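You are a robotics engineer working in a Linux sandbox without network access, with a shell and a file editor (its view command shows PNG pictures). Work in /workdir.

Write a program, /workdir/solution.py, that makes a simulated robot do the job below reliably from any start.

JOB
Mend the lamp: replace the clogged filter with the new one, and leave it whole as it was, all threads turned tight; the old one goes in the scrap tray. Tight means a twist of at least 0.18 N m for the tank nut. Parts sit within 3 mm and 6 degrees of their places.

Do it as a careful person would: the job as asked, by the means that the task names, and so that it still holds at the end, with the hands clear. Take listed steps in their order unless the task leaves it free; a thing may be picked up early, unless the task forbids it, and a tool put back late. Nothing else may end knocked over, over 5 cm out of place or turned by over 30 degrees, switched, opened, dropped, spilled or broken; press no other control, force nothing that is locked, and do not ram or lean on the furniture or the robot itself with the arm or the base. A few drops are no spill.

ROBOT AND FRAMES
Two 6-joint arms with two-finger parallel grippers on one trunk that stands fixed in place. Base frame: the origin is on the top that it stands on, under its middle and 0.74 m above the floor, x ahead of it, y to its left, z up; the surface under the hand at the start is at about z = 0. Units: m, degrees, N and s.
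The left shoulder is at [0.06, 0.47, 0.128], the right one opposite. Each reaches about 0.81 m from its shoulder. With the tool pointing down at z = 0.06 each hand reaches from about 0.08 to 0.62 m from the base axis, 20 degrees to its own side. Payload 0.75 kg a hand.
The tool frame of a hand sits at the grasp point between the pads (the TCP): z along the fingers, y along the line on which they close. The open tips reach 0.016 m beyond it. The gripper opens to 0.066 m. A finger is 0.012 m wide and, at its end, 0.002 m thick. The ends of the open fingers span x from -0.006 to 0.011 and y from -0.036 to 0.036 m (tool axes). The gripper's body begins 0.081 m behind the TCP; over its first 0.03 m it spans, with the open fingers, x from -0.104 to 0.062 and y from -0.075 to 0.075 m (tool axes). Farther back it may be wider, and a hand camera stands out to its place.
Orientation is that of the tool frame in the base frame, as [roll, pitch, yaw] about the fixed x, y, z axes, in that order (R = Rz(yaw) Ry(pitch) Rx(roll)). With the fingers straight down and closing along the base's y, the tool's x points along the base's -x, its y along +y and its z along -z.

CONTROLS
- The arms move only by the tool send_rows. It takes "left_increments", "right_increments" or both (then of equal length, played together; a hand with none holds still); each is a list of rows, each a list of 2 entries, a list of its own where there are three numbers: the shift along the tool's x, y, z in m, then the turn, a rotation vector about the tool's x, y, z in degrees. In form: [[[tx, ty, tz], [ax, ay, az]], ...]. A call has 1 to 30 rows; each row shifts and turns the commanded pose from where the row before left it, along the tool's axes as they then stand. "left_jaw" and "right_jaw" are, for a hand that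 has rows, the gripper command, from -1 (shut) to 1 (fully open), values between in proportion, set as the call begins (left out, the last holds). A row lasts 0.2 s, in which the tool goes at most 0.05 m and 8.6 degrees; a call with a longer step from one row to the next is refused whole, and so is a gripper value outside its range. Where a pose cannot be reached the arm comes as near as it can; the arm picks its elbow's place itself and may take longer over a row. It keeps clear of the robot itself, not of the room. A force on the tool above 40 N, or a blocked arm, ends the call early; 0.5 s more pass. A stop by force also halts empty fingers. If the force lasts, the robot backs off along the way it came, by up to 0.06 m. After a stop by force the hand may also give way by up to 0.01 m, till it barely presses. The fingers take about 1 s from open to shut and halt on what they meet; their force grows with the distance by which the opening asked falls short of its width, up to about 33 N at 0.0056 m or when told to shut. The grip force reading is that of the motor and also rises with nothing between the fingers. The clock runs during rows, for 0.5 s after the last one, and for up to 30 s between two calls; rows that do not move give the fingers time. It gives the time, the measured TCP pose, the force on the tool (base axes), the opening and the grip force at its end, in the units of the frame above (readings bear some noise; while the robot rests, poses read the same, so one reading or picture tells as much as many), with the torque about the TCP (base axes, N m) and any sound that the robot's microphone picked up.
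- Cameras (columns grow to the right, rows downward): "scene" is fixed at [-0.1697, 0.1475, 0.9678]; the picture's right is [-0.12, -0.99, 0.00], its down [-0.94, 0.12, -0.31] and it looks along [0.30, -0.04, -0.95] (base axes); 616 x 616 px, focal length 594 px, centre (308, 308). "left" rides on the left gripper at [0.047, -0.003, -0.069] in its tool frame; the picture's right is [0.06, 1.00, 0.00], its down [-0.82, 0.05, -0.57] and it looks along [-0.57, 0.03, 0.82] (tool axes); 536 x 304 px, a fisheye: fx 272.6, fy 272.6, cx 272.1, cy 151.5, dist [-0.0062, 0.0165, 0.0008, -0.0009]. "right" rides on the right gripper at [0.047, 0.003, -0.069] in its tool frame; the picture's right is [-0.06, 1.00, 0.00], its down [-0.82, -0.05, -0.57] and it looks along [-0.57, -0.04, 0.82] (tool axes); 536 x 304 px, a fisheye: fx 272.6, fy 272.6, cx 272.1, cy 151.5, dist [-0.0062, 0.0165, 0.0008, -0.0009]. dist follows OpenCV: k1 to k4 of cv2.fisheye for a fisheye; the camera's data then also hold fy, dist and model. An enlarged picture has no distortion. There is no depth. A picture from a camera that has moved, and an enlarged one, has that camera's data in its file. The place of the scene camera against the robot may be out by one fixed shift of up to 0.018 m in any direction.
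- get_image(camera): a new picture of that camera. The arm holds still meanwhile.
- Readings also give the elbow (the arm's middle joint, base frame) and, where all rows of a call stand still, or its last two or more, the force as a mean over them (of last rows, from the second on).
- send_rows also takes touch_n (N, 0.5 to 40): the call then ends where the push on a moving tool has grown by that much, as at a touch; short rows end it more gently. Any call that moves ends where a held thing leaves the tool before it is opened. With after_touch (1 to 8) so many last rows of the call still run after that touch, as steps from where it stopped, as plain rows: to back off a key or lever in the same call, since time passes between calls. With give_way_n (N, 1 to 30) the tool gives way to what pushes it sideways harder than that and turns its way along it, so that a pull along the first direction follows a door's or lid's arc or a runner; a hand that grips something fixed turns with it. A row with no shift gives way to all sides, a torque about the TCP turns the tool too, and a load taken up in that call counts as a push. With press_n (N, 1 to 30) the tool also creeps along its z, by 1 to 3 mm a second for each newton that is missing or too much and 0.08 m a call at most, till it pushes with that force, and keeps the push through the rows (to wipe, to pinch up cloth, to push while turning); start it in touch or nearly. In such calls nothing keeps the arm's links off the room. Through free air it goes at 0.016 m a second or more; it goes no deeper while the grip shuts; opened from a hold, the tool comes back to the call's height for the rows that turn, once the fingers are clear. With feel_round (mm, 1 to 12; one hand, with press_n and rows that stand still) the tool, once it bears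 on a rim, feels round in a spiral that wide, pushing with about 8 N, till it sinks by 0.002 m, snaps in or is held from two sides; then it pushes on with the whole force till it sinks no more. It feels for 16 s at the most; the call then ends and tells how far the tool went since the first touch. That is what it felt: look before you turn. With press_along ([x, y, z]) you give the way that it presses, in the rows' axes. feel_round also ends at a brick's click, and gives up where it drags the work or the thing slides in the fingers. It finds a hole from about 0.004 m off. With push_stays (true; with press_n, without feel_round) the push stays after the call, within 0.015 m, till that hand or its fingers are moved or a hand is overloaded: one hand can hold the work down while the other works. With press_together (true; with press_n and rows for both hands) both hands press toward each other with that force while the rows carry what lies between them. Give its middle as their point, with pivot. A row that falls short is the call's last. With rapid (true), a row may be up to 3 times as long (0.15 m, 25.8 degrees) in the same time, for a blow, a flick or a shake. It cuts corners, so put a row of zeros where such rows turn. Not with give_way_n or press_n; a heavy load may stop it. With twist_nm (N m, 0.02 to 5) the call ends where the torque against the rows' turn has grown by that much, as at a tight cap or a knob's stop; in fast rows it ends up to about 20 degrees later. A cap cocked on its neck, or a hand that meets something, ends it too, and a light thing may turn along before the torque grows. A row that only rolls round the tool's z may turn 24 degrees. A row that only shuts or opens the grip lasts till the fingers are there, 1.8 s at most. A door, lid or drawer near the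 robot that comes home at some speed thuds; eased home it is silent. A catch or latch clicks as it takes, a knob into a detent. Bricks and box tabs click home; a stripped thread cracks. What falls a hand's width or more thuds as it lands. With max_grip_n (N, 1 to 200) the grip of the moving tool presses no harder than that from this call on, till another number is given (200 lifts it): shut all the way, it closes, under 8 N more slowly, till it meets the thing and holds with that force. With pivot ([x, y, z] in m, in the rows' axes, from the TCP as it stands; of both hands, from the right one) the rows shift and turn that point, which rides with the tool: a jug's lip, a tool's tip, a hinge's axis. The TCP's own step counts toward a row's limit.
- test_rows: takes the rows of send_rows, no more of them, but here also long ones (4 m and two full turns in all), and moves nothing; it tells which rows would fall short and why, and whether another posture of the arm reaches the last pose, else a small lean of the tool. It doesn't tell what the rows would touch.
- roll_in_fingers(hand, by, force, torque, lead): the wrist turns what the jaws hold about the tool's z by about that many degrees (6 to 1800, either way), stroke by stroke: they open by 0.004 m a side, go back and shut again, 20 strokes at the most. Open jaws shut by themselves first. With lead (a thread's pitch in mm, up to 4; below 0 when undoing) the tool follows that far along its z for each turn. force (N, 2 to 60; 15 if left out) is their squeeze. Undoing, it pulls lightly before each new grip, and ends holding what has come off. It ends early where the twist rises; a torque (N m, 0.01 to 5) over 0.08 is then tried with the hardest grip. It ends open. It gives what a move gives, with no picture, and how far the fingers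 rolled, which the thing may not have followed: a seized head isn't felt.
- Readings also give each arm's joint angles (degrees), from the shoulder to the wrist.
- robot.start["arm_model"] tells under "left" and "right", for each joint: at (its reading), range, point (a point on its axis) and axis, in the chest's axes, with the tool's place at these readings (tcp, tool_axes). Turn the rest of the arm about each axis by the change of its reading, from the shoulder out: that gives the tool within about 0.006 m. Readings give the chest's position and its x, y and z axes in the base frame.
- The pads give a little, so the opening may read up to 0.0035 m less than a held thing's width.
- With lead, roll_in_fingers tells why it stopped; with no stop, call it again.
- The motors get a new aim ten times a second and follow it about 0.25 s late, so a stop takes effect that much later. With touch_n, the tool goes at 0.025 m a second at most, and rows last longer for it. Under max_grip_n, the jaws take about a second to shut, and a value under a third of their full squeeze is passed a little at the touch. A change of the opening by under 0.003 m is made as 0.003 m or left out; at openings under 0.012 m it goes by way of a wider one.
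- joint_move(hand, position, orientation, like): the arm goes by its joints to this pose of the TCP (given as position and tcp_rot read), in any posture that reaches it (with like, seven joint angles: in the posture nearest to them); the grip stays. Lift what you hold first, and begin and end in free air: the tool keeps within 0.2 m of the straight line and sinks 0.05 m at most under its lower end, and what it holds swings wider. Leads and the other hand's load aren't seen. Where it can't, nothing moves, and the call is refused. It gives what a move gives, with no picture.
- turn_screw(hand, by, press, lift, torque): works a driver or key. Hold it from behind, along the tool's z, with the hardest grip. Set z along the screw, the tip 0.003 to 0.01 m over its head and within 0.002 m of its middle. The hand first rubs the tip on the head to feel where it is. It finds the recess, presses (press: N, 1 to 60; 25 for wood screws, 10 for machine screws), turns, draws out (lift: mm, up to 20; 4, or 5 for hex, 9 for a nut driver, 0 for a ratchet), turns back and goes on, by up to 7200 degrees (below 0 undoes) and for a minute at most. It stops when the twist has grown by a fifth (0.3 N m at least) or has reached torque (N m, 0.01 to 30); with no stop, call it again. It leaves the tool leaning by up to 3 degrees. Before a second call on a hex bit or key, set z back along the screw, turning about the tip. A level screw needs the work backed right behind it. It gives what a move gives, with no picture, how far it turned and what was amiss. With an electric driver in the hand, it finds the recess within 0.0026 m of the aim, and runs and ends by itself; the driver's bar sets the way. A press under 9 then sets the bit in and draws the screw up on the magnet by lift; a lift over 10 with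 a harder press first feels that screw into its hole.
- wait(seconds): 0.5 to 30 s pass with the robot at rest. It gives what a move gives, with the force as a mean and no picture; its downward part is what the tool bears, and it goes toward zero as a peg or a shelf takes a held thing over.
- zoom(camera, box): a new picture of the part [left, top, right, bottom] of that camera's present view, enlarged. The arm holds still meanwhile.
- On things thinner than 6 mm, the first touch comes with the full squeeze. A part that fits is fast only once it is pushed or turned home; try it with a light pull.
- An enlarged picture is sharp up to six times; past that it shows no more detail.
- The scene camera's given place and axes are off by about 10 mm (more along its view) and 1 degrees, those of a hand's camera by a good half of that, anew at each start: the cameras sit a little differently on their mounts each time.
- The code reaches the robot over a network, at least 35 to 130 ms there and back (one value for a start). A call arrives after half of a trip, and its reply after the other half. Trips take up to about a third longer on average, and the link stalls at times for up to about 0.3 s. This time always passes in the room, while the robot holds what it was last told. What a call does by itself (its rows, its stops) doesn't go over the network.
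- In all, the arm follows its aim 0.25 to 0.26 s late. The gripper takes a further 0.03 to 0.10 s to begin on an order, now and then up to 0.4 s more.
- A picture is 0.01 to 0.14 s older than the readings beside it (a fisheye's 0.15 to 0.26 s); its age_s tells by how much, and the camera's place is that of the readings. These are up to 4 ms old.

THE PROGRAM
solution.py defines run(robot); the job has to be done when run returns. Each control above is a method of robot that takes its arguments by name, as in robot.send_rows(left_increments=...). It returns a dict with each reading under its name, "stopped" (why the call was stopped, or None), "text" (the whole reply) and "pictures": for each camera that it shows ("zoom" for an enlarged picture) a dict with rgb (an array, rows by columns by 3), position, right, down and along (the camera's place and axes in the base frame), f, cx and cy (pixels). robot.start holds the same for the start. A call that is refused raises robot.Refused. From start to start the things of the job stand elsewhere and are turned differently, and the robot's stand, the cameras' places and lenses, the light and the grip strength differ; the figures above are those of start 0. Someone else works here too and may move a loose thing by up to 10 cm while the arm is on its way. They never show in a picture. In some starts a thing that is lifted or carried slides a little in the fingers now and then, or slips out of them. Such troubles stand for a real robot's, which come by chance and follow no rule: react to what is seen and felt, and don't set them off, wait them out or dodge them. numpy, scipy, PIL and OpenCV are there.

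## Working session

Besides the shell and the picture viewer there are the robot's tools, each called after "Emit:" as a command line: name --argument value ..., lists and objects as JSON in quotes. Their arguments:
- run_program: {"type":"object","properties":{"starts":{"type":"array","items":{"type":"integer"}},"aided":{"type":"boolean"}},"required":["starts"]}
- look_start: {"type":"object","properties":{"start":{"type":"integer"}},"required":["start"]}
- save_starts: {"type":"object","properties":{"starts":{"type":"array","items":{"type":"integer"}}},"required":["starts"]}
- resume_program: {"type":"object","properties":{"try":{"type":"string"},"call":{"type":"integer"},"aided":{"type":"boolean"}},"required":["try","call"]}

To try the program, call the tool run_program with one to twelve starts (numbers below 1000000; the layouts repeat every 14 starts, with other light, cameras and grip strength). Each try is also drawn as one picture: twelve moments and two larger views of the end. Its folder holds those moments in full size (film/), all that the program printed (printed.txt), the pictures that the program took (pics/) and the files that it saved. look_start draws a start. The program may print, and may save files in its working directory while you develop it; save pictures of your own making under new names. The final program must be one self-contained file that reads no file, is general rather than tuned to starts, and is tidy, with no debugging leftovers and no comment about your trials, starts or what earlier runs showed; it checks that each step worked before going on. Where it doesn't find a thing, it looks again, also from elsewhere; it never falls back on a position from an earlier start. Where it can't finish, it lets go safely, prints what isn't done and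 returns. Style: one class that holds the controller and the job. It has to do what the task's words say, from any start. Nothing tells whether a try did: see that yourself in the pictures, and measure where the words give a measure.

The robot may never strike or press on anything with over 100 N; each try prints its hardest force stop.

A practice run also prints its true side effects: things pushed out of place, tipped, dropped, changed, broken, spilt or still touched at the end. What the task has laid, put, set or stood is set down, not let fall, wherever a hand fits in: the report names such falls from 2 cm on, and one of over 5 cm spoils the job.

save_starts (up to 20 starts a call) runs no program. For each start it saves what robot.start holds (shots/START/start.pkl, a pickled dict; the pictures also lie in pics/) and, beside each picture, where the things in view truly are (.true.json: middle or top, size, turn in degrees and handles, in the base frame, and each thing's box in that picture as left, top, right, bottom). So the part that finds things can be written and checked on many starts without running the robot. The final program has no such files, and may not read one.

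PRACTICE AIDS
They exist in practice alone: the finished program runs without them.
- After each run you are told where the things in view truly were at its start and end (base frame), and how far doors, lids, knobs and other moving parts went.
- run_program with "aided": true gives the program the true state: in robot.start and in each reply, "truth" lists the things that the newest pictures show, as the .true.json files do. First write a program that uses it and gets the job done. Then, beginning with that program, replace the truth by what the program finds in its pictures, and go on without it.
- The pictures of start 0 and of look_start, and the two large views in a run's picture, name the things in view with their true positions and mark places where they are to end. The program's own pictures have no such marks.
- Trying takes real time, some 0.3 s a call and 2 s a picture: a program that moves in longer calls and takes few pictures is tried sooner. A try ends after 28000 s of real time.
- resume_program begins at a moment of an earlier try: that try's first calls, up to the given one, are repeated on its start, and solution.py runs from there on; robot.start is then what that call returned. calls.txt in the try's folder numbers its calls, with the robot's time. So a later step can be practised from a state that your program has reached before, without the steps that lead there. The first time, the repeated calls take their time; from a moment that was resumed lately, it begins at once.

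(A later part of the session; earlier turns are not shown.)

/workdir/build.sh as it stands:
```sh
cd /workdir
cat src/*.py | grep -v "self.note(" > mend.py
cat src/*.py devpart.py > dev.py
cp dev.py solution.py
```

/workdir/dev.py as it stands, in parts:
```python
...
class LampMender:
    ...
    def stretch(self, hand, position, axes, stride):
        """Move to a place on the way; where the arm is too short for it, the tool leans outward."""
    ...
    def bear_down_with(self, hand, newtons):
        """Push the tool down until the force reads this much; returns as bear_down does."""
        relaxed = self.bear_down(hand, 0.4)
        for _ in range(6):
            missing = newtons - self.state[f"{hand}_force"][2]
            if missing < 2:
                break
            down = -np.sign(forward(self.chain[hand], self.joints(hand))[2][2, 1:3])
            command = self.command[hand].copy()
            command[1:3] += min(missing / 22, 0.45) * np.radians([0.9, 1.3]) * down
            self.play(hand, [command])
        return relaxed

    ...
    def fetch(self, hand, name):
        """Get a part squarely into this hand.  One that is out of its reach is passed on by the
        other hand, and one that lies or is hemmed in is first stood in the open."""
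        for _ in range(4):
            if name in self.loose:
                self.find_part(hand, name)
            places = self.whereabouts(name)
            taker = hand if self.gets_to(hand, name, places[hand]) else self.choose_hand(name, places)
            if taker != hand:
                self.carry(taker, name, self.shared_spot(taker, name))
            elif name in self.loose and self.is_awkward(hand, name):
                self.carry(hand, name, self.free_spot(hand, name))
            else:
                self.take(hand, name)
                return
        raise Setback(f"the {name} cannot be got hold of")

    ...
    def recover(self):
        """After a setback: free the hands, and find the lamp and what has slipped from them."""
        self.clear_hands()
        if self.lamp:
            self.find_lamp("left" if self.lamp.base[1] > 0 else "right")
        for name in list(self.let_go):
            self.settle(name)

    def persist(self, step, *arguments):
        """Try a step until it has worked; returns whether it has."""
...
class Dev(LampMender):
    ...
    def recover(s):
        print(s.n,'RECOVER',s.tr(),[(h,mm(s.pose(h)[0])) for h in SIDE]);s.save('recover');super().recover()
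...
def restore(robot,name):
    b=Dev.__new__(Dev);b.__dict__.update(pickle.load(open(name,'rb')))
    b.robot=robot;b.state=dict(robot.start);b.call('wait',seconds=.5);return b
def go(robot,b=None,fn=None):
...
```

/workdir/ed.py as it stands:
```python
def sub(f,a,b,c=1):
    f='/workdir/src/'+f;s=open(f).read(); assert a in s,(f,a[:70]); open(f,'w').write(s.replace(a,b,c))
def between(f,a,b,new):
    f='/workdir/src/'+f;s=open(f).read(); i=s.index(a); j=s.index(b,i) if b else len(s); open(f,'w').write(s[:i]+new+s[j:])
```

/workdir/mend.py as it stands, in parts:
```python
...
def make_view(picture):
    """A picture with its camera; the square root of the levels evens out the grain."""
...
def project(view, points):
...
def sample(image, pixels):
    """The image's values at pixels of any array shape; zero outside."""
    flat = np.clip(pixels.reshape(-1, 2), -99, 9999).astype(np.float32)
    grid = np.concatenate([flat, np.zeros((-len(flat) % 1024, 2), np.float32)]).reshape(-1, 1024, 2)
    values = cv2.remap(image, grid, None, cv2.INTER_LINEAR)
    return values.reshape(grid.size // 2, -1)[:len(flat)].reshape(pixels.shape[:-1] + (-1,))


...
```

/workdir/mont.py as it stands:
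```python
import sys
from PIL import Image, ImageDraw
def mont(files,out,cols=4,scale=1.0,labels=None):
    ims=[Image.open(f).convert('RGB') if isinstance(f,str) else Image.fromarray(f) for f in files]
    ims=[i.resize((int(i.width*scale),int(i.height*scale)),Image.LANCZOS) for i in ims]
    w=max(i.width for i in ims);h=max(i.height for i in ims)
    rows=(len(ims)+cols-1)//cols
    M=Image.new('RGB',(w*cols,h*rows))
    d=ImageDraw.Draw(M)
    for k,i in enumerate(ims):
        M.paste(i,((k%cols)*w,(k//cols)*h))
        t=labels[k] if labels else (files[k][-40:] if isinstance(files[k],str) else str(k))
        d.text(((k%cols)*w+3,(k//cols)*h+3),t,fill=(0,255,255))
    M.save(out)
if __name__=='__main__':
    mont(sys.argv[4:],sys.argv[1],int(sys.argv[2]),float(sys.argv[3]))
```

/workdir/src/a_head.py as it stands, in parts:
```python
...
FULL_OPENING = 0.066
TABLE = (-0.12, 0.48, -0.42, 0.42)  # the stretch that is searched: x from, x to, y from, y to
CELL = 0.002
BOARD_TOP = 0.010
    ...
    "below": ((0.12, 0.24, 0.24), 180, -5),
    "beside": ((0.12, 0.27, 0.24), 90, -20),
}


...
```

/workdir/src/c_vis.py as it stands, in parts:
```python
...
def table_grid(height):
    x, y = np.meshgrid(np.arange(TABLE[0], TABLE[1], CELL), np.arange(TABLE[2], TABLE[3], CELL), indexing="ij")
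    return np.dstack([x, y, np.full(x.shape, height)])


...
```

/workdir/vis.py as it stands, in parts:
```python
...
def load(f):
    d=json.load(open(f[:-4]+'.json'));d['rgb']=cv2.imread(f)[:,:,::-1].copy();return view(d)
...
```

```bash
cd /workdir && cat src/c_vis.py; cat devpart.py | head -120
```

```text
# ------------------------------------------------------------------------------------ vision

def make_view(picture):
    """A picture with its camera; the square root of the levels evens out the grain."""
    rgb = np.asarray(picture["rgb"])
    axes = np.array([picture["right"], picture["down"], picture["along"]], float)
    return SimpleNamespace(
        rgb=rgb, image=np.sqrt(rgb.astype(np.float32) + 6), eye=np.array(picture["position"], float),
        axes=Rotation.from_matrix(axes).as_matrix(), focal=picture["f"],
        centre=np.array([picture["cx"], picture["cy"]]) - 0.5,
        dist=picture["dist"] if picture.get("model") == "fisheye" else None,
        free=np.ones(rgb.shape[:2], np.uint8), responses={})


def project(view, points):
    local = (points - view.eye) @ view.axes.T
    if view.dist is None:
        return view.centre + view.focal * local[..., :2] / np.maximum(local[..., 2:], 1e-4)
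    radius = np.hypot(local[..., 0], local[..., 1]) + 1e-12
    theta = np.arctan2(radius, local[..., 2])
    bent = theta * np.polyval(np.r_[view.dist[::-1], 1], np.minimum(theta, 1.5) ** 2)
    return view.centre + view.focal * (bent / radius)[..., None] * local[..., :2]


def sample(image, pixels):
    """The image's values at pixels of any array shape; zero outside."""
    flat = np.clip(pixels.reshape(-1, 2), -99, 9999).astype(np.float32)
    grid = np.concatenate([flat, np.zeros((-len(flat) % 1024, 2), np.float32)]).reshape(-1, 1024, 2)
    values = cv2.remap(image, grid, None, cv2.INTER_LINEAR)
    return values.reshape(grid.size // 2, -1)[:len(flat)].reshape(pixels.shape[:-1] + (-1,))


def in_sight(view, points):
    return sample(view.free, project(view, points))[..., 0] > 0


def normals(view, points, tangents):
    """Pixels of points on curves, and the curves' normals in the picture."""
    pixels = project(view, points)
    ahead = unit(project(view, points + 1e-4 * tangents) - pixels)
    return pixels, np.c_[-ahead[:, 1], ahead[:, 0]]


def hides(body, eye, points):
    """Which of the points the body hides from the eye."""
    frame = np.linalg.inv(frame_of(body)).T
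    steps = np.r_[0.0006, 0.001, np.arange(0.0015, 0.012, 0.001), np.arange(0.012, 0.16, 0.003)]
    ray = (points[:, None] + unit(eye - points)[:, None] * steps[:, None] - body.base) @ frame
    heights = body.shape[:, 1] + np.arange(len(body.shape)) * 1e-8
    wall = np.interp(ray[..., 2], heights, body.shape[:, 0], 0, 0)
    return (np.hypot(ray[..., 0], ray[..., 1]) < wall - 2e-5).any(1)


def outline(body, eye, spacing, others=()):
    """Points and tangents of the body's rims and silhouette as seen from the eye."""
    frame = frame_of(body)
    local = np.linalg.solve(frame, eye - body.base)
    points, tangents = [], []
    for radius, height, shows in body.shape:
        if shows:
            count = int(np.clip(2 * np.pi * radius / spacing, 12, 160))
            phi = (np.arange(count) + 0.5) * 2 * np.pi / count
            points.append(np.c_[radius * np.cos(phi), radius * np.sin(phi), np.full(count, height)])
            tangents.append(np.c_[-np.sin(phi), np.cos(phi), np.zeros(count)])
    distance, bearing = np.hypot(local[0], local[1]) + 1e-9, np.arctan2(local[1], local[0])
    for (r0, z0, _), (r1, z1, _) in zip(body.shape, body.shape[1:]):
        cosine = (r0 + (r1 - r0) / max(z1 - z0, 1e-9) * (local[2] - z0)) / distance
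        if z1 - z0 < 0.002 or abs(cosine) >= 1:
            continue
        seen = (z1 - z0) * np.sqrt(1 - cosine ** 2) * distance / np.linalg.norm(local - z0 * UP)
        count = int(max(2, 1.5 * seen / spacing))
        for phi in (bearing + np.arccos(cosine), bearing - np.arccos(cosine)):
            out = np.array([np.cos(phi), np.sin(phi), 0])
            low, high = r0 * out + z0 * UP, r1 * out + z1 * UP
            points.append(low + ((np.arange(count) + 0.5) / count)[:, None] * (high - low))
            tangents.append(np.tile(unit(high - low), (count, 1)))
    points, tangents = np.vstack(points) @ frame.T + body.base, np.vstack(tangents) @ frame.T
    for cover in (body, *others):
        keep = ~hides(cover, eye, points)
        points, tangents = points[keep], tangents[keep]
    return points, tangents


def peak(values, index):
    """The offset from index of a parabola's top through each row's neighbouring values."""
    rows = np.arange(len(values))
    left, top, right = (values[rows, index + k] for k in (-1, 0, 1))
    return np.clip(0.5 * (left - right) / np.minimum(left - 2 * top + right, -1e-9), -0.5, 0.5)


def find_edges(view, pixels, across, reach):
    """The distance from each pixel to the best edge within reach, and how clear that edge is."""
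    steps = np.arange(-reach - 4, reach + 5)
    sideways = np.c_[across[:, 1], -across[:, 0]][:, None, None] * np.arange(-2, 3)[:, None]
    scan = np.clip(pixels[:, None, None] + across[:, None, None] * steps[:, None, None] + sideways,
                   0, np.array(view.free.shape[::-1]) - 1)
    level = sample(view.image, scan).mean(2)
    slope = np.linalg.norm(2 * (level[:, 3:-1] - level[:, 1:-3]) + level[:, 4:] - level[:, :-4], axis=2) / 8
    inner, steps = slope[:, 1:-1], steps[3:-3]
    crest = (inner >= slope[:, :-2]) & (inner >= slope[:, 2:])
    best = np.argmax(crest * np.sqrt(inner) * np.exp(-0.5 * (steps / (0.6 * reach)) ** 2), 1)
    strength = inner[np.arange(len(best)), best] / max(np.percentile(slope, 30), 1e-3)
    return steps[best] + peak(slope, best + 1), np.clip((strength - 2.5) / 3, 0, 1)


def fit(view, guess, spread, others=(), reaches=(14, 9, 6, 4, 3, 2, 2)):
    """Move the solid onto the picture's edges.  spread: how far the guess may be off sideways,
    in height (m) and in tilt (degrees).  The score is the share of the outline that was met."""
    prior = 1 / np.array([spread[0], spread[0], spread[1], *np.radians([spread[2]] * 2)]) ** 2
    body = guess
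    for reach in reaches:
        spacing = 6 * np.linalg.norm(view.eye - along(body, body.shape[:, 1].mean())) / view.focal
        points, tangents = outline(body, view.eye, spacing, others)
        keep = in_sight(view, points) if len(points) else []
        if np.sum(keep) < 25:
            return moved(guess, guess.base)
        points, tilts = points[keep], swing(UP, body.axis)[:, :2]
        pixels, across = normals(view, points, tangents[keep])
        offset, clarity = find_edges(view, pixels, across, reach)
        shifts = np.stack([((project(view, points + 1e-5 * e) - pixels) * across).sum(1) / 1e-5
                           for e in np.eye(3)], 1)
        jacobian = np.c_[shifts, np.cross(points - body.base, shifts) @ tilts]
        pull = prior * np.r_[guess.base - body.base, np.cross(body.axis, guess.axis) @ tilts]
        step = np.zeros(5)
        for scale in (reach, reach / 2, reach / 3, reach / 3):
            weight = clarity / (1 + ((offset - jacobian @ step) / scale) ** 2) ** 2 / 4
            information = jacobian.T @ (jacobian * weight[:, None]) + np.diag(prior)
            step = np.linalg.solve(information, jacobian.T @ (weight * offset) + pull)
        score = np.mean(clarity * np.exp(-0.5 * (offset - jacobian @ step) ** 2))
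        body = moved(body, body.base + step[:3], rot(tilts @ step[3:]) @ body.axis, float(score))
    return body


def edge_directions(view, blur):
    """Each pixel's edge direction as a doubled angle, of length near one on a clear edge."""
    if blur not in view.responses:
        smooth = cv2.GaussianBlur(view.image, (0, 0), blur)
        gx, gy = cv2.Sobel(smooth, -1, 1, 0) / 8, cv2.Sobel(smooth, -1, 0, 1) / 8
        xx, yy, xy = (gx * gx).sum(2), (gy * gy).sum(2), (gx * gy).sum(2)
        weight = view.free / (xx + yy + (0.35 / blur) ** 2)
        view.responses[blur] = np.dstack([(xx - yy) * weight, 2 * xy * weight]).astype(np.float32)
    return view.responses[blur]


def match(view, points, tangents, shifts, blur):
    """How well curves agree with the picture's edges under each of the shifts."""
    if not len(points):
        return np.zeros(len(shifts))
    pick = np.linspace(0, len(points) - 1, min(120, len(points))).astype(int)
    _, n = normals(view, points[pick], tangents[pick])
    doubled = np.c_[n[:, 0] ** 2 - n[:, 1] ** 2, 2 * n[:, 0] * n[:, 1]]
    seen = sample(edge_directions(view, blur), project(view, points[pick] + shifts[:, None]))
    return (seen * doubled).sum(2).mean(1)


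def locate(view, guess, spread, others=()):
    """Search around the guess, then fit from the best few places."""
    middle = along(guess, guess.shape[:, 1].mean())
    pixel = np.linalg.norm(middle - view.eye) / view.focal
    span = 2 * spread[0]
    step = max(span / 16, 2 * pixel)
    grid = np.arange(-np.ceil(span / step), np.ceil(span / step) + 1) * step
    depths = np.arange(-2, 3) * spread[1] * 0.8 if spread[1] > 0.003 else [0]
    shifts = np.array([(x, y, z) for z in depths for x in grid for y in grid])
    shifts = shifts @ swing(UP, unit(view.eye - middle)).T
    agreement = match(view, *outline(guess, view.eye, 0.002, others), shifts,
                      round(max(1.0, 0.5 * step / pixel), 1))
    fits = []
    for _ in range(3):
        shift = shifts[np.argmax(agreement)]
        fits.append(fit(view, moved(guess, guess.base + shift), spread, others))
        agreement[np.linalg.norm(shifts - shift, axis=1) < 2.5 * step] = -1
    return max(fits, key=lambda body: body.score)


def relocate(view, guess, spread, others=()):
    """Locate a solid, and search farther afield where it is not clearly found."""
    body = locate(view, guess, spread, others)
    wider = locate(view, guess, 3 * np.array(spread), others) if body.score < 0.45 else body
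    return wider if wider.score > body.score + 0.04 else body


def locate_loose(view, guess, spread):
    """Locate a solid that may stand, lean or lie; standing is preferred."""
    middle, ground = middle_of(guess), lowest(guess)

    def attempt(tilt, heading):
        body = resting(guess.shape, (0, 0, ground), tilt, heading)
        seen = view.eye + (middle - view.eye) * (middle_of(body) - view.eye)[2] / (middle - view.eye)[2]
        return locate(view, moved(body, body.base + np.r_[seen[:2], 0]), (*spread, 15 if tilt else 1))

    fits = [attempt(0, 0)]
    if angle(guess.axis, UP) > 3:
        fits.append(locate(view, guess, (*spread, 10 if lies(guess) else 4)))
    if max(body.score for body in fits) < 0.5:
        fits += [attempt(tilt, heading) for tilt, step in ((22, 60), (90, 30)) for heading in range(0, 360, step)]
    return max(fits, key=lambda body: body.score - 0.008 * min(angle(body.axis, UP), 10))


def finger_corners(opening, side):
    return (FINGER + [0, opening / 2, 0]) * [1, side, 1]


def finger_edges(opening):
    """Points and tangents on the silhouettes of both fingers, in the tool frame."""
    points, tangents = [], []
    for side in (1, -1):
        corners = finger_corners(opening, side)
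        for start, end, count in zip(corners, corners[1:], (14, 2, 6, 14)):
            points.append(np.linspace(start, end, count + 2)[1:-1])
            tangents.append(np.tile(unit(end - start) * side, (count, 1)))
    return np.vstack(points), np.vstack(tangents)


def mask_fingers(view, opening, position, axes):
    """Mark what the camera's own fingers cover, and the picture's border, as not free."""
    for side in (1, -1):
        c = finger_corners(opening, side)
        ring = [c[1] + 2.6 * (c[0] - c[1]), c[1], c[2], c[3], c[3] + 2.4 * (c[4] - c[3]),
                np.array([-0.02, side * (opening / 2 + 0.09), -0.068])]
        edge = np.vstack([np.linspace(a, b, 12) for a, b in zip(ring, ring[1:] + ring[:1])])
        pixels = np.clip(project(view, position + edge @ axes.T), -20000, 20000)
        cv2.fillPoly(view.free, [np.round(pixels).astype(np.int32)], 0)
    margin = 2 * int(2 + view.focal / 300) + 1
    view.free = cv2.erode(view.free, np.ones((margin, margin), np.uint8), borderValue=0)


def mask_solid(view, body):
    pixels = project(view, outline(body, view.eye, 0.003)[0])
    cv2.fillConvexPoly(view.free, cv2.convexHull(np.round(pixels).astype(np.int32)), 0)


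def fit_mount(views, openings):
    """Correct the views' common camera pose, given in the tool frame, so that the fingers'
    silhouettes meet their model.  Returns the share of the silhouettes that was met."""
    models = [finger_edges(opening) for opening in openings]
    shades = [np.minimum(view.image.mean(2), 8) for view in views]
    grid = np.arange(-0.022, 0.0221, 0.001)
    shifts = np.array([(x, y, z) for x in grid for y in grid for z in grid[1::3]])
    agreement = 0
    for view, shade, (points, tangents) in zip(views, shades, models):
        smooth = cv2.GaussianBlur(shade, (0, 0), 3)
        slope = np.dstack([cv2.Sobel(smooth, -1, 1, 0), cv2.Sobel(smooth, -1, 0, 1)])
        seen = sample(slope, project(view, points[::2] - shifts[:, None]))
        agreement = agreement + (seen * normals(view, points[::2], tangents[::2])[1]).sum((1, 2))
    eye, axes = views[0].eye + shifts[np.argmax(agreement)], views[0].axes
    prior, turned = 1 / np.r_[[0.01] * 3, np.radians([0.5] * 3)] ** 2, np.zeros(3)
    for reach in (12, 8, 5, 3, 3):
        rows, offsets, clear = [], [], []
        for view, shade, (points, tangents) in zip(views, shades, models):
            view.eye, view.axes = eye, axes
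            pixels, across = normals(view, points, tangents)
            steps = np.arange(-reach - 2, reach + 3)
            level = sample(shade, pixels[:, None] + across[:, None] * steps[:, None])[..., 0]
            rise = level[:, 2:] - level[:, :-2]
            best = np.argmax(rise[:, 1:-1], 1) + 1
            inside = level.min(1) > 0
            moves = np.stack([((project(view, points - 1e-5 * e) - pixels) * across).sum(1) / 1e-5
                              for e in np.eye(3)], 1)
            rows.append(np.c_[moves, np.cross(points - eye, moves)][inside])
            offsets.append((steps[best + 1] + peak(rise, best))[inside])
            clear.append((rise[:, 1:-1].max(1) > 0.8)[inside])
        jacobian, offset, clear = np.vstack(rows), np.concatenate(offsets), np.concatenate(clear)
        step = np.zeros(6)
        for scale in (reach, reach / 2, reach / 4):
            weight = clear / (1 + ((offset - jacobian @ step) / scale) ** 2) ** 2
            step = np.linalg.solve(jacobian.T @ (jacobian * weight[:, None]) + np.diag(prior),
                                   jacobian.T @ (weight * offset) - prior * np.r_[0, 0, 0, turned])
        eye, axes, turned = eye + step[:3], axes @ rot(step[3:]).T, turned + step[3:]
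    for view in views:
        view.eye, view.axes = eye, axes
    return np.mean(clear & (np.abs(offset - jacobian @ step) < 1.5))


def coloured(rgb, colour):
    """Which pixels may belong to a thing of this colour."""
    r, g, b = np.moveaxis(rgb.astype(np.float32) + 4, -1, 0)
    low, high = np.minimum(np.minimum(r, g), b), np.maximum(np.maximum(r, g), b)
    return {"brass": (r > 1.35 * b) & (g > 1.18 * b),
            "copper": (r > 1.25 * g) & (g > 1.12 * b),
            "white": (low > 70) & (high < 1.55 * low),
            "steel": (low > 25) & (r < 1.38 * g),
            "dark": (high < 110) & (r < 1.5 * g) & (high < 2.2 * low),
            "red": (r > 1.42 * g) & (r - g > 1.7 * (g - b))}[colour]


def skin(body, eye):
    """Points spread over the surface of the body that faces the eye."""
    lengths = np.linalg.norm(np.diff(body.shape[:, :2], axis=0), axis=1)
    area = np.r_[0, np.cumsum(lengths * (body.shape[1:, 0] + body.shape[:-1, 0]))]
    share, phi = np.linspace(0.02, 0.98, 120) * area[-1], np.arange(120) * 2.4
    radius, height = (np.interp(share, area, body.shape[:, k]) for k in (0, 1))
    points = np.c_[radius * np.cos(phi), radius * np.sin(phi), height] @ frame_of(body).T + body.base
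    return points[~hides(body, eye, points)]


def colour_share(view, body, colour):
    points = skin(body, view.eye)
    points = points[in_sight(view, points)]
    return coloured(sample(view.rgb, project(view, points)), colour).mean() if len(points) else 0.0


def sweep(view, templates, colour, count, allowed):
    """The allowed places on the table that look most like one of these solids, given at the origin."""
    grid = np.arange(-10, 10) * 0.003
    shifts = np.array([(x, y, 0) for x in grid for y in grid])
    tint = (coloured(view.rgb, colour) * view.free).astype(np.float32)
    candidates = []
    for corner in table_grid(BOARD_TOP / 2)[15::30, 15::30].reshape(-1, 3):
        for body in (moved(template, template.base + corner) for template in templates):
            near = np.linalg.norm(corner - view.eye) < view.focal * 0.0021
            if near and in_sight(view, middle_of(body) + shifts[::7]).any():
                share = sample(tint, project(view, skin(body, view.eye)[::2] + shifts[:, None])).mean((1, 2))
                agreement = share * match(view, *outline(body, view.eye, 0.004), shifts, 1.0)
                candidates += [moved(body, body.base + shifts[k], score=agreement[k])
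                               for k in np.argsort(agreement)[-12:] if agreement[k] > 0.1]
    found = []
    for body in sorted(candidates, key=lambda candidate: -candidate.score):
        gaps = [np.linalg.norm(middle_of(body) - middle_of(other)) for other in found]
        if len(found) < count and min(gaps, default=1) > 1.2 * body.shape[:, 0].max() and allowed(body):
            found.append(body)
    return found


def reflector(tank, heading):
    out = swing(UP, tank.axis) @ rot(UP * np.radians(heading))[:, 0]
    return solid(REFLECTOR, along(tank, REFLECTOR_AT[1]) + out * REFLECTOR_AT[0], out)


def heading_in(view, tank):
    """Which way the tank's reflector faces (degrees), and how well it is seen."""
    headings, scores = np.arange(0, 360, 2), []
    for heading in headings:
        points, tangents = outline(reflector(tank, heading), view.eye, 0.002, [tank])
        keep = in_sight(view, points) if len(points) else np.zeros(0, bool)
        scores.append(match(view, points[keep], tangents[keep], np.zeros((1, 3)), 1.5)[0] * keep.sum() / 80)
    best = np.argmax(scores)
    return headings[best] + 2 * peak(np.roll(scores, 1 - best)[None], np.array([1]))[0], scores[best]


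def table_grid(height):
    x, y = np.meshgrid(np.arange(TABLE[0], TABLE[1], CELL), np.arange(TABLE[2], TABLE[3], CELL), indexing="ij")
    return np.dstack([x, y, np.full(x.shape, height)])


def patches(view, colour, height):
    """The connected patches of a colour on the table's grid, the largest first."""
    pixels = project(view, table_grid(height))
    tint = coloured(cv2.GaussianBlur(view.rgb, (0, 0), 1), colour) * view.free
    cells = cv2.morphologyEx(sample(tint, pixels)[..., 0], cv2.MORPH_OPEN, np.ones((3, 3), np.uint8))
    count, labels, stats, _ = cv2.connectedComponentsWithStats(cells, connectivity=4)
    return [labels == k for k in sorted(range(1, count), key=lambda k: -stats[k, 4]) if stats[k, 4] > 300]


def rim_of(patch):
    return cv2.convexHull(table_grid(0)[patch][:, :2].astype(np.float32))


def inset(rim, point):
    """How far inside the rim a point lies; below zero outside it."""
    return cv2.pointPolygonTest(rim, (float(point[0]), float(point[1])), True)


def tray_in(view, floor, share):
    """The middle of the scrap tray and the heading of its long side, or None.  This share of its
    border has to be in sight, since a piece of a half hidden board looks much the same."""
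    for patch in patches(view, "red", floor + TRAY_RIM):
        border = (cv2.dilate(patch.astype(np.uint8), np.ones((7, 7), np.uint8)) > 0) & ~patch
        corners = cv2.boxPoints(cv2.minAreaRect(rim_of(patch)))
        short, long = sorted(np.diff(corners[:3], axis=0), key=np.linalg.norm)
        sides = np.array([np.linalg.norm(long), np.linalg.norm(short)])
        if (np.all(np.abs(sides / TRAY_SIZE - 1.03) < 0.2) and patch.sum() * CELL ** 2 > 0.55 * sides.prod()
                and in_sight(view, table_grid(floor + TRAY_RIM)[border]).mean() > share):
            return SimpleNamespace(middle=np.r_[corners.mean(0), floor + TRAY_FLOOR], long=np.r_[unit(long), 0])
    return None




# ======================= development only
import sys,pickle,copy,traceback
np.set_printoptions(precision=1,suppress=True,linewidth=190)
def mm(x): return np.round(np.asarray(x)*1000,1)
def draw(v,bodies):
    im=(255*(v.rgb/255.)**.7).astype(np.uint8).copy()
    im[v.free==0]//=2;im[v.free==0,2]+=40
    for k,b in enumerate(bodies):
        P,_=outline(b,v.eye,7*np.linalg.norm(v.eye-b.base)/v.focal,[o for o in bodies if o is not b])
        if len(P):
          for u in project(v,P):
            if np.abs(u).max()<5000: cv2.circle(im,(int(round(u[0]*8)),int(round(u[1]*8))),6,[(0,255,0),(0,255,255),(255,0,255)][k%3],-1,cv2.LINE_AA,3)
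        cv2.putText(im,'%.2f'%b.score,(5+60*k,im.shape[0]-8),0,.6,(0,255,0),2)
    return im
def slim(v):
    v=copy.copy(v);v.image=None;v.responses={};return v
def fat(v):
    v.image=np.sqrt(v.rgb.astype(np.float32)+6);return v
NAMES=('carbide pot','water tank','tank nut','filter cup','filter','clogged filter')
TRUE={'nut':'tank nut','cup':'filter cup','tank':'water tank','new filter':'filter','old filter':'clogged filter'}
def fmt(a): return [round(float(x),2) if np.ndim(x)==0 and not isinstance(x,str) else x for x in a]
class Dev(LampMender):
    k=0;dump=()
    def __init__(s,robot):
        s.n=0;super().__init__(robot)
    def call(s,c,**k):
        s.n+=1
        try: return super().call(c,**k)
        finally:
            t=s.extra()
            if c=='send_rows' and t and 'touch_n' not in k and 'twist_nm' not in k: print(s.n,'TEXT',t[:200])
    def recover(s):
        print(s.n,'RECOVER',s.tr(),[(h,mm(s.pose(h)[0])) for h in SIDE]);s.save('recover');super().recover()
    def thing(s,name):
        for t in s.state.get('truth',[]):
            if t['name']==name and 'centre' in t: return t
    def note(s,tag,hand,view,bodies,*a):
        if tag=='done':
            print(s.n,'DONE',*a,s.tr());s.save(a[0][-8:].replace(' ','_'));return
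        if view is None:
            if tag=='misfit': print(s.n,'  M',*a,'Fz %.0f'%s.state[hand+'_force'][2],s.true_misfit(hand))
            elif tag=='miss': print('   miss',*fmt(a))
            else: print(s.n,tag,hand[0],s.ft(hand),*fmt(a),s.extra()[:18])
            return
        s.k+=1
        if tag in s.dump: pickle.dump((slim(view),bodies,s.pose(hand),s.opening(hand)),open('n%03d_%s.pkl'%(s.k,tag),'wb'))
        cv2.imwrite('n%03d_%s.jpg'%(s.k,tag),draw(view,bodies)[:,:,::-1])
        if tag=='weigh': print(s.n,'n%d'%s.k,'w %.2f %.2f'%(bodies[0].score,bodies[1].score),*a);return
        print(s.n,'n%d'%s.k,tag,hand[0],*['| %.2f %s t%s'%(b.score,mm(b.base),np.degrees(b.axis[:2])) for b in bodies],*fmt(a))
    def tr(s):
        if 'truth' not in s.robot.start: return ''
        s.n+=1;s.state.update(s.robot.get_image(camera='scene'))
        return ' '.join('%s %d %d %d y%d t%s;'%(n[:3]+n[-1],*mm(t['centre']),t['yaw'],t['tilt']) for n in NAMES for t in [s.thing(n)] if t)
    def true_misfit(s,hand):
        name=s.held[hand].name;t=s.thing(TRUE[name]);p=s.thing('carbide pot')
        if not(t and p): return ''
        return 'TRUE %s t%s'%(mm(np.array(t['centre'])-p['centre']+[0,0,.064-PARTS[name].height/2]),t['tilt'])
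    def ft(s,h): return 'p %s F %s Tz %.2f w %.1f g %.0f'%(mm(s.pose(h)[0]),np.array(s.state[h+'_force']),s.state[h+'_torque'][2],s.opening(h)*1000,s.state[h+'_grasp_force'])
    def extra(s): return '; '.join(l for l in s.state['text'].split('\n') if l and not l.startswith(('left_','right_','chest','t:','truth','stops so far')) and 'joints allow' not in l)
    def save(s,name):
        pickle.dump({k:v for k,v in s.__dict__.items() if k not in('robot','state')},open('snap_%d_%s.pkl'%(s.n,name),'wb'))
def restore(robot,name):
    b=Dev.__new__(Dev);b.__dict__.update(pickle.load(open(name,'rb')))
    b.robot=robot;b.state=dict(robot.start);b.call('wait',seconds=.5);return b
def go(robot,b=None,fn=None):
    out=sys.stdout;log=open('log.txt','w')
    class Tee:
        line=''
        def write(t,x):
            log.write(x);t.line+=x
            if x.endswith('\n'):
                if any(k in t.line for k in('Setback','ERROR','mended','Not done')): out.write(t.line[:160].rstrip()+'\n')
                t.line='';log.flush()
        def flush(t): log.flush()
    sys.stdout=Tee()
    b=b or Dev(robot)
    try: (fn or b.mend)()
    except Exception as e:
        print('ERROR',b.n,repr(e),[f.name for f in traceback.extract_tb(e.__traceback__)][2:]);traceback.print_exc(file=log)
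    log.close();sys.stdout=out
def run(robot):
    go(robot)
def _track(s,hand,name,body):
    loose=name not in s.on_rod;b=LampMender.track(s,hand,name,body)
    if loose: s.note('track',hand,s.lastview[0],[b])
    return b
def _look(s,*a):
    v=LampMender.look_at(s,*a);Dev.lastview=[v];return v
Dev.track=_track;Dev.look_at=_look
```

```bash
cd /workdir && ls shots | head -30; cat > t17.py <<'E'
import pickle,numpy as np,cv2,glob,json
import mend as M
ims=[]
for s in range(14):
    st=pickle.load(open(f'shots/{s}/start.pkl','rb'))
    v=M.make_view(st['pictures']['scene'])
    x,y=np.meshgrid(np.arange(0.9,-0.3,-0.005),np.arange(1.0,-1.0,-0.005),indexing='ij')
    P=np.dstack([x,y,0*x]);im=M.sample(v.rgb,M.project(v,P)).astype(np.uint8).copy()
    def px(a,b): return (int((1.0-b)/.005),int((0.9-a)/.005))
    cv2.rectangle(im,px(.48,.42),px(-.12,-.42),(0,255,0),1);cv2.rectangle(im,px(.48,.66),px(-.12,-.66),(0,255,255),1)
    cv2.putText(im,str(s),(5,20),0,.6,(0,255,0),2);ims.append(im)
ims.append(ims[0]*0)
cv2.imwrite('m1.png',np.vstack([np.hstack(ims[i:i+3]) for i in range(0,15,3)])[:,:,::-1])
E
python3 t17.py
```

```text
0
1
10
11
12
13
2
3
4
5
6
7
8
9
```

View /workdir/m1.png

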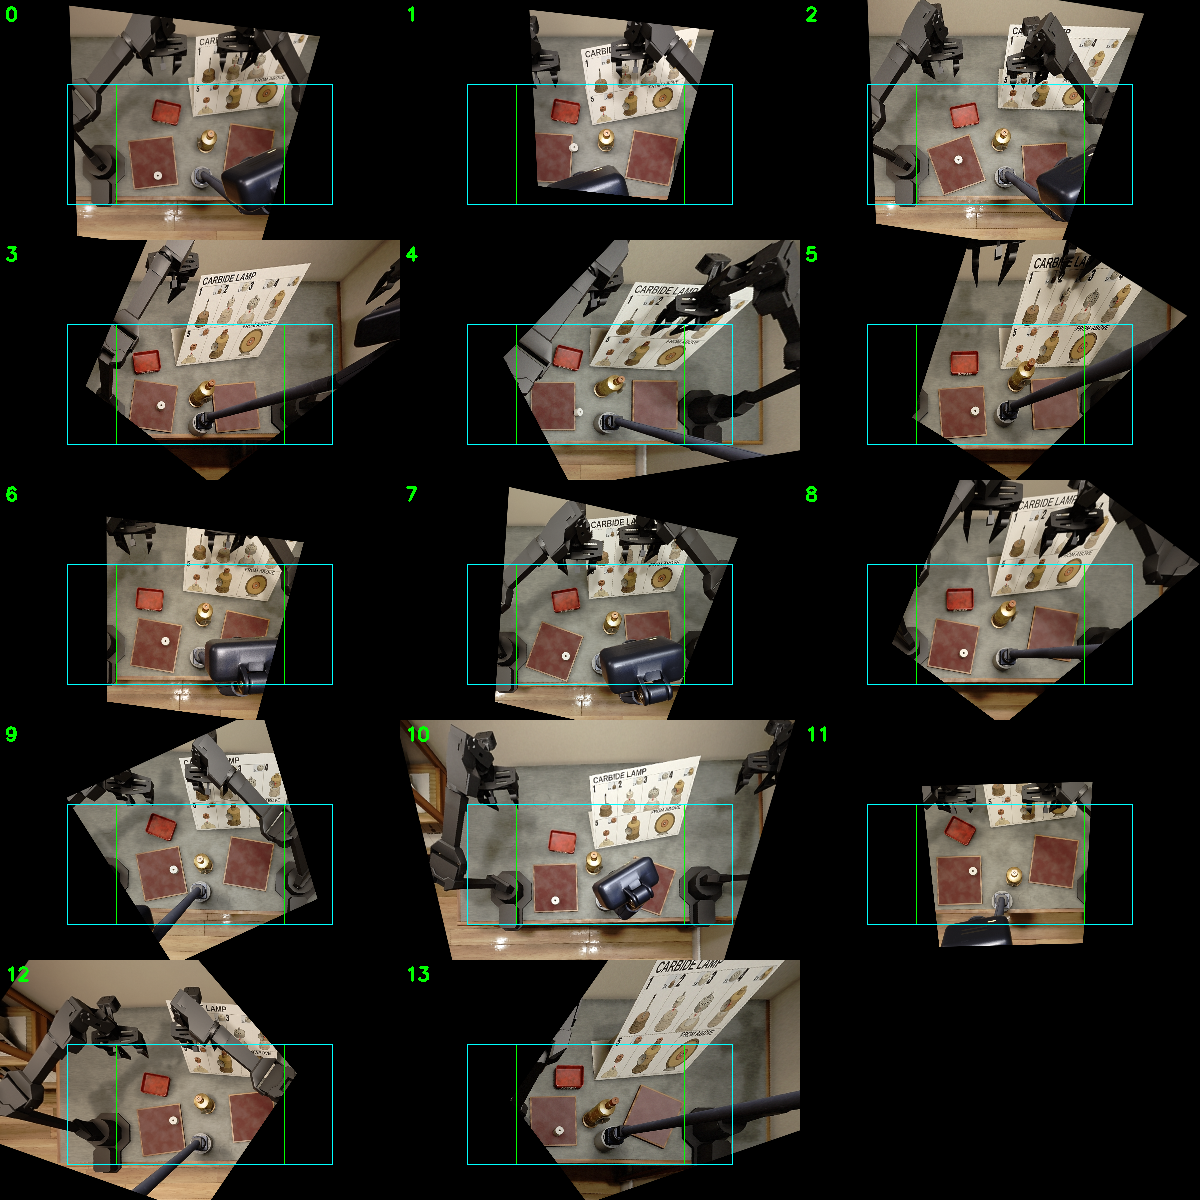

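```bash
cd /workdir && grep -n "def pointing_down" -A6 src/b_geom.py && python3 - <<'E'
from ed import *
sub('src/a_head.py','''TABLE = (-0.12, 0.48, -0.42, 0.42)  # the stretch that is searched: x from, x to, y from, y to
''','''TABLE = (-0.12, 0.48, -0.42, 0.42)  # the stretch that is worked on: x from, x to, y from, y to
AFIELD = (-0.12, 0.54, -0.6, 0.6)  # the same, of the stretch that is searched for a part
''')
sub('src/a_head.py','''    "beside": ((0.12, 0.27, 0.24), 90, -20),
''','''    "beside": ((0.12, 0.27, 0.24), 90, -20),
    "outer": ((0.22, 0.33, 0.26), 215, 0),
''')
sub('src/c_vis.py','table_grid(BOARD_TOP / 2)[15::30','table_grid(BOARD_TOP / 2, AFIELD)[15::30')
sub('src/c_vis.py','''def table_grid(height):
    x, y = np.meshgrid(np.arange(TABLE[0], TABLE[1], CELL), np.arange(TABLE[2], TABLE[3], CELL), indexing="ij")''','''def table_grid(height, stretch=TABLE):
    x, y = np.meshgrid(np.arange(*stretch[:2], CELL), np.arange(*stretch[2:], CELL), indexing="ij")''')
sub('src/g_steps.py','''        for _ in range(4):
            found = self.as_found.get(name)''','''        for _ in range(6):
            found = self.as_found.get(name)''')
E
sh build.sh; cat > t_main.py <<'E'
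def run(robot):
    b=restore(robot,'/workdir/runs/051_start164/snap_725_recover.pkl')
    def f():
        b.recover()
        for st in [(b.put_back,'tank'),(b.align,'tank'),(b.screw_on,'nut'),(b.align,'nut'),(b.clear_hands,)]:
            ok=b.persist(*st);print('Setback? done',st[1:],ok)
            if not ok: break
    go(robot,b,f)
E
cat dev.py t_res.py t_main.py > solution.py
```

```text
29:def pointing_down(yaw, pitch=0.0):
30-    """Tool axes with the fingers down and x heading to yaw; pitch swings them away from x."""
31-    x = np.array([np.cos(np.radians(yaw)), np.sin(np.radians(yaw)), 0.0])
32-    return np.column_stack([x, np.cross(-UP, x), -UP]) @ rot([0, -np.radians(pitch), 0])
33-
34-
35-def yaw_of(axes):Traceback (most recent call last):
  File "<stdin>", line 2, in <module>
  File "/workdir/ed.py", line 2, in sub
    f='/workdir/src/'+f;s=open(f).read(); assert a in s,(f,a[:70]); open(f,'w').write(s.replace(a,b,c))
                          ~~~~^^^
FileNotFoundError: [Errno 2] No such file or directory: '/workdir/src/src/a_head.py'
```

Emit:
resume_program --try "051_start164" --call 725

```text
start 164: the program ran to its end; ended at 2618 s after 488 calls; force stops 0; side effects: none; picture: runs/052_start164/film.png
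truly, at the start (base frame, m): carbide pot middle [0.175, 0.055, 0.064], turned -62.0 degrees; filter middle [0.004, 0.246, 0.021], turned 142.0 degrees; water tank middle [0.17, 0.053, 0.079], turned -62.0 degrees; tank nut middle [0.175, 0.055, 0.125], turned -62.0 degrees; scrap tray top [0.298, 0.208, 0.004], turned -99.0 degrees; scrap tray middle [0.298, 0.208, 0.011], turned -99.0 degrees; carbide lamp parts board middle [0.072, 0.247, 0.005], turned -89.0 degrees; carbide lamp leaflet middle [0.389, -0.145, 0.133], turned -81.0 degrees
truly, at the end (base frame, m): carbide pot middle [0.172, 0.052, 0.064], turned -58.0 degrees; filter middle [0.172, 0.052, 0.059], turned -144.0 degrees; filter cup middle [0.172, 0.052, 0.064], turned -127.0 degrees; water tank middle [0.313, 0.426, 0.034], turned -64.0 degrees; tank nut middle [-0.01, -0.219, 0.017], turned 14.0 degrees; clogged filter middle [0.296, 0.208, 0.015], turned -129.0 degrees; scrap tray top [0.298, 0.208, 0.004], turned -99.0 degrees; carbide lamp parts board middle [0.072, 0.247, 0.005], turned -89.0 degrees; carbide lamp parts board middle [0.073, -0.208, 0.005], turned -110.0 degrees; scrap tray middle [0.298, 0.208, 0.011], turned -99.0 degrees; carbide lamp leaflet middle [0.389, -0.145, 0.133], turned -81.0 degrees
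Setback: the tank is not to be seen.
Setback: the tank is not to be seen.
Setback: the tank is not to be seen.
Setback: the tank is not to be seen.
Setback: the tank is not to be seen.
Setback: the tank is not to be seen.
Setback? done ('tank',) False
```

```bash
cd /workdir && python3 - <<'E'
from ed import *
sub('a_head.py','''TABLE = (-0.12, 0.48, -0.42, 0.42)  # the stretch that is searched: x from, x to, y from, y to
''','''TABLE = (-0.12, 0.48, -0.42, 0.42)  # the stretch that is worked on: x from, x to, y from, y to
AFIELD = (-0.12, 0.54, -0.6, 0.6)  # the same, of the stretch that is searched for a part
''')
sub('a_head.py','''    "beside": ((0.12, 0.27, 0.24), 90, -20),
''','''    "beside": ((0.12, 0.27, 0.24), 90, -20),
    "outer": ((0.22, 0.33, 0.26), 215, 0),
''')
sub('c_vis.py','table_grid(BOARD_TOP / 2)[15::30','table_grid(BOARD_TOP / 2, AFIELD)[15::30')
sub('c_vis.py','''def table_grid(height):
    x, y = np.meshgrid(np.arange(TABLE[0], TABLE[1], CELL), np.arange(TABLE[2], TABLE[3], CELL), indexing="ij")''','''def table_grid(height, stretch=TABLE):
    x, y = np.meshgrid(np.arange(*stretch[:2], CELL), np.arange(*stretch[2:], CELL), indexing="ij")''')
sub('g_steps.py','''        for _ in range(4):
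            found = self.as_found.get(name)''','''        for _ in range(6):
            found = self.as_found.get(name)''')
E
sh build.sh; grep -c AFIELD dev.py; cat dev.py t_res.py t_main.py > solution.py
```

```text
2
```

Emit:
resume_program --try "051_start164" --call 725

```text
start 164: the program ran to its end; ended at 3181 s after 575 calls; force stops 0; side effects: none; picture: runs/053_start164/film.png
truly, at the start (base frame, m): carbide pot middle [0.175, 0.055, 0.064], turned -62.0 degrees; filter middle [0.004, 0.246, 0.021], turned 142.0 degrees; water tank middle [0.17, 0.053, 0.079], turned -62.0 degrees; tank nut middle [0.175, 0.055, 0.125], turned -62.0 degrees; scrap tray top [0.298, 0.208, 0.004], turned -99.0 degrees; scrap tray middle [0.298, 0.208, 0.011], turned -99.0 degrees; carbide lamp parts board middle [0.072, 0.247, 0.005], turned -89.0 degrees; carbide lamp leaflet middle [0.389, -0.145, 0.133], turned -81.0 degrees
truly, at the end (base frame, m): carbide pot middle [0.172, 0.052, 0.064], turned -58.0 degrees; filter middle [0.172, 0.052, 0.059], turned -144.0 degrees; filter cup middle [0.172, 0.052, 0.064], turned -127.0 degrees; water tank middle [0.313, 0.426, 0.034], turned -64.0 degrees; clogged filter middle [0.296, 0.208, 0.015], turned -129.0 degrees; scrap tray top [0.298, 0.208, 0.004], turned -99.0 degrees; scrap tray middle [0.298, 0.208, 0.011], turned -99.0 degrees; carbide lamp parts board middle [0.072, 0.247, 0.005], turned -89.0 degrees; carbide lamp leaflet middle [0.389, -0.145, 0.133], turned -81.0 degrees; carbide lamp parts board middle [0.073, -0.208, 0.005], turned -110.0 degrees
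Setback: the tank is not to be seen.
Setback: the tank is not to be seen.
Setback: the tank is not to be seen.
Setback: the tank is not to be seen.
Setback: the tank is not to be seen.
Setback: the tank is not to be seen.
Setback? done ('tank',) False
```

```bash
cd /workdir && head -60 runs/053_start164/log.txt | cut -c1-200; grep -n get_image runs/053_start164/calls.txt | awk -F: '$1>725' | head -16 | cut -c1-100; ls runs/053_start164/pics | head -30
```

```text
726 RECOVER  [('left', array([138.9, 269.4, 196.1])), ('right', array([ 80.7, -82. , 137.3]))]
734 n230 recognise l | 0.51 [179.   50.6  -5.9] t[ 0.3 -0.2] lamp 0.85
737 n231 recognise l | 0.12 [141.7 248.8  12.8] t[-0.   0.4] tank 0.64
739 n232 recognise l | 0.23 [351.2 450.9   6.6] t[ 0.1 -0.1] tank 0.56
743 n233 recognise l | 0.19 [275.2 186.3 -11.1] t[-0.3  0.3] tank 0.78
744 n234 recognise l | 0.30 [-94.5 550.9  64.5] t[ 2.  57.3] tank 1.0
745 n235 recognise l | 0.18 [ 64.  585.5  21.3] t[-0.3 -0.1] tank 0.49
746 n236 recognise l | 0.17 [-99.  498.9 -10.8] t[0.  0.1] tank 0.4
747 n237 recognise l | 0.13 [-21.5 363.8  -7.7] t[ 0.1 -0.4] tank 0.17
748 n238 recognise l | 0.22 [-107.5 -108.3  -10.5] t[ 0.1 -0.2] tank 0.6
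752 n239 recognise r | 0.25 [ -66.8 -572.8   36.9] t[-57.3   0.2] tank 0.94
753 n240 recognise r | 0.25 [ -55.8 -551.5   57.1] t[-57.3   1.3] tank 0.94
754 n241 recognise r | 0.14 [ -46.3 -370.1  -33.3] t[-0.3 -0.1] tank 0.03
755 n242 recognise r | 0.17 [  28.  -597.    -0.4] t[-0.  0.] tank 0.48
759 n243 recognise l | 0.21 [-143.9  100.7    3. ] t[ 0.2 -0. ] tank 1.0
760 n244 recognise l | 0.16 [-77.4  98.2   1.6] t[ 0.3 -0.3] tank 0.69
761 n245 recognise l | 0.17 [-59.5 182.8  18.5] t[ 0.2 -0.6] tank 0.66
762 n246 recognise l | 0.25 [311.8 -88.2  11.3] t[-0.1 -0.6] tank 0.29
766 n247 recognise r | 0.29 [166.9  58.9 -11.5] t[-0.5 -2.4] tank 0.86
767 n248 recognise r | 0.25 [313.6 181.5  25. ] t[-57.1   3.8] tank 0.67
768 n249 recognise r | 0.27 [254.7 112.1   1.9] t[-0.5 -0.9] tank 0.38
769 n250 recognise r | 0.17 [272.1 185.   -7.9] t[-0.9  0.5] tank 0.62
770 n251 recognise r | 0.26 [161.1  22.4  -4.6] t[0.4 0.1] tank 0.56
771 n252 recognise r | 0.27 [255.2 113.3   1.4] t[-0.6 -1. ] tank 0.34
775 n253 recognise l | 0.17 [272.5 181.1  25.4] t[ 0.3 -0.5] tank 0.74
776 n254 recognise l | 0.19 [275.  179.8  18.8] t[ 0.9 -0.2] tank 0.74
780 n255 recognise r | 0.22 [248.4 161.5 -17.7] t[-0.3  0.1] tank 0.37
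781 n256 recognise r | 0.31 [ 333.8 -104.1  -11.6] t[-0.5 -1.6] tank 0.91
782 n257 recognise r | 0.20 [261.1 184.1   5.9] t[-0.3  0. ] tank 0.79
783 n258 recognise r | 0.20 [231.9 102.5  11. ] t[-0.  -0.1] tank 0.44
787 n259 recognise l | 0.20 [282.8 185.6  -1.9] t[-1.1  1.6] tank 0.73
788 n260 recognise l | 0.19 [280.6 186.6  -0.3] t[-0.3  1. ] tank 0.74
789 n261 recognise l | 0.16 [315.3 419.1   8.8] t[-0.1  0.5] tank 0.83
790 n262 recognise l | 0.17 [105.4 548.9  14.4] t[0.2 0. ] tank 0.33
794 n263 recognise r | 0.12 [ 115.4 -287.3   -7.6] t[-0.  -0.4] tank 0.88
795 n264 recognise r | 0.32 [161.1  49.3  -5.3] t[-0.3 -0.1] tank 0.77
796 n265 recognise r | 0.14 [ 113.  -282.     6.2] t[ 0.  -0.3] tank 0.8
800 n266 recognise l | 0.17 [-81.8 270.6 -23.9] t[ 0.2 -0.2] tank 0.53
801 n267 recognise l | 0.10 [ 36.  304.9  30.8] t[-0.  -0.2] tank 0.57
802 n268 recognise l | 0.12 [154.6 305.6   9.3] t[0.1 0. ] tank 0.71
806 n269 recognise r | 0.12 [ 117.5 -291.4   -5.9] t[-0.2 -0.1] tank 0.68
807 n270 recognise r | 0.20 [-111.3 -302.    12. ] t[ 0.1 -0.1] tank 0.97
808 n271 recognise r | 0.20 [ 157.1 -302.3   48.4] t[-54.1  18.2] tank 0.53
809 n272 recognise r | 0.17 [ -53.7 -301.8   14.2] t[-0.7 -0.3] tank 0.49
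810 n273 recognise r | 0.10 [ 160.4 -171.6  -14.4] t[0.6 0.1] tank 0.48
814 n274 recognise l | 0.16 [316.4 423.   12.3] t[-0.4 -0.1] tank 0.82
815 n275 recognise l | 0.16 [316.5 423.4  13.4] t[-0.9 -0.5] tank 0.85
816 n276 recognise l | 0.16 [ 48.5 578.8  33.1] t[0.3 0.5] tank 0.37
817 n277 recognise l | 0.15 [379.4  74.5   8.4] t[0.3 0. ] tank 0.39
821 n278 recognise r | 0.25 [  34.4 -546.6   36.5] t[-10.9 -56.2] tank 0.43
Setback: the tank is not to be seen.
821 RECOVER  [('left', array([219.4, 330.7, 261.9])), ('right', array([ 220. , -331.9,  261. ]))]
826 n279 recognise l | 0.49 [180.1  50.2  -5.9] t[-1.4 -0. ] lamp 0.74
829 n280 recognise l | 0.13 [150.2 255.3  -4.3] t[0.4 0.1] tank 0.66
831 n281 recognise l | 0.24 [318.1 383.7  34.5] t[26.9 50.6] tank 0.6
835 n282 recognise l | 0.21 [259.1 186.5  10.3] t[ 0.8 -0.7] tank 0.73
836 n283 recognise l | 0.17 [-84.3 603.2   2.6] t[-0.4 -0.2] tank 0.87
837 n284 recognise l | 0.15 [-105.2  508.9   -1. ] t[0.2 0. ] tank 0.35
838 n285 recognise l | 0.16 [-32.9 394.    9.9] t[-0.3  0.2] tank 0.22
839 n286 recognise l | 0.11 [148.9 312.6 -17.7] t[0.2 0.2] tank 0.66
738:738 829.3 s get_image
742:742 846.0 s get_image
751:751 876.2 s get_image
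758:758 899.7 s get_image
765:765 927.2 s get_image
774:774 967.9 s get_image
779:779 992.2 s get_image
786:786 1016.0 s get_image
793:793 1047.3 s get_image
799:799 1075.8 s get_image
805:805 1103.1 s get_image
813:813 1141.8 s get_image
820:820 1172.5 s get_image
830:830 1198.0 s get_image
834:834 1214.8 s get_image
843:843 1247.9 s get_image
1000_zoom.json
1000_zoom.png
1001_zoom.json
1001_zoom.png
1002_zoom.json
1002_zoom.png
1003_zoom.json
1003_zoom.png
1006_right.json
1006_right.png
1007_zoom.json
1007_zoom.png
1008_zoom.json
1008_zoom.png
1009_zoom.json
1009_zoom.png
1010_zoom.json
1010_zoom.png
1011_zoom.json
1011_zoom.png
1014_left.json
1014_left.png
1015_zoom.json
1015_zoom.png
1016_zoom.json
1016_zoom.png
1017_zoom.json
1017_zoom.png
1020_right.json
1020_right.png
```

```bash
cd /workdir/runs/053_start164 && python3 ../../mont.py ../../m1.png 3 0.8 n232_* n261_* n274_* n275_* n281_*; ls pics | grep -E "^81[0-6]"; python3 ../../mont.py ../../m2.png 2 1 pics/738_left.png pics/774_left.png pics/786_left.png pics/813_left.png
```

```text
810_zoom.json
810_zoom.png
811_zoom.json
811_zoom.png
812_zoom.json
812_zoom.png
816_left.json
816_left.pngTraceback (most recent call last):
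  File "/workdir/runs/053_start164/../../mont.py", line 16, in <module>
    mont(sys.argv[4:],sys.argv[1],int(sys.argv[2]),float(sys.argv[3]))
    ~~~~^^^^^^^^^^^^^^^^^^^^^^^^^^^^^^^^^^^^^^^^^^^^^^^^^^^^^^^^^^^^^^
  File "/workdir/runs/053_start164/../../mont.py", line 4, in mont
    ims=[Image.open(f).convert('RGB') if isinstance(f,str) else Image.fromarray(f) for f in files]
         ~~~~~~~~~~^^^
    fp = builtins.open(filename, "rb")
FileNotFoundError: [Errno 2] No such file or directory: 'pics/738_left.png'
```

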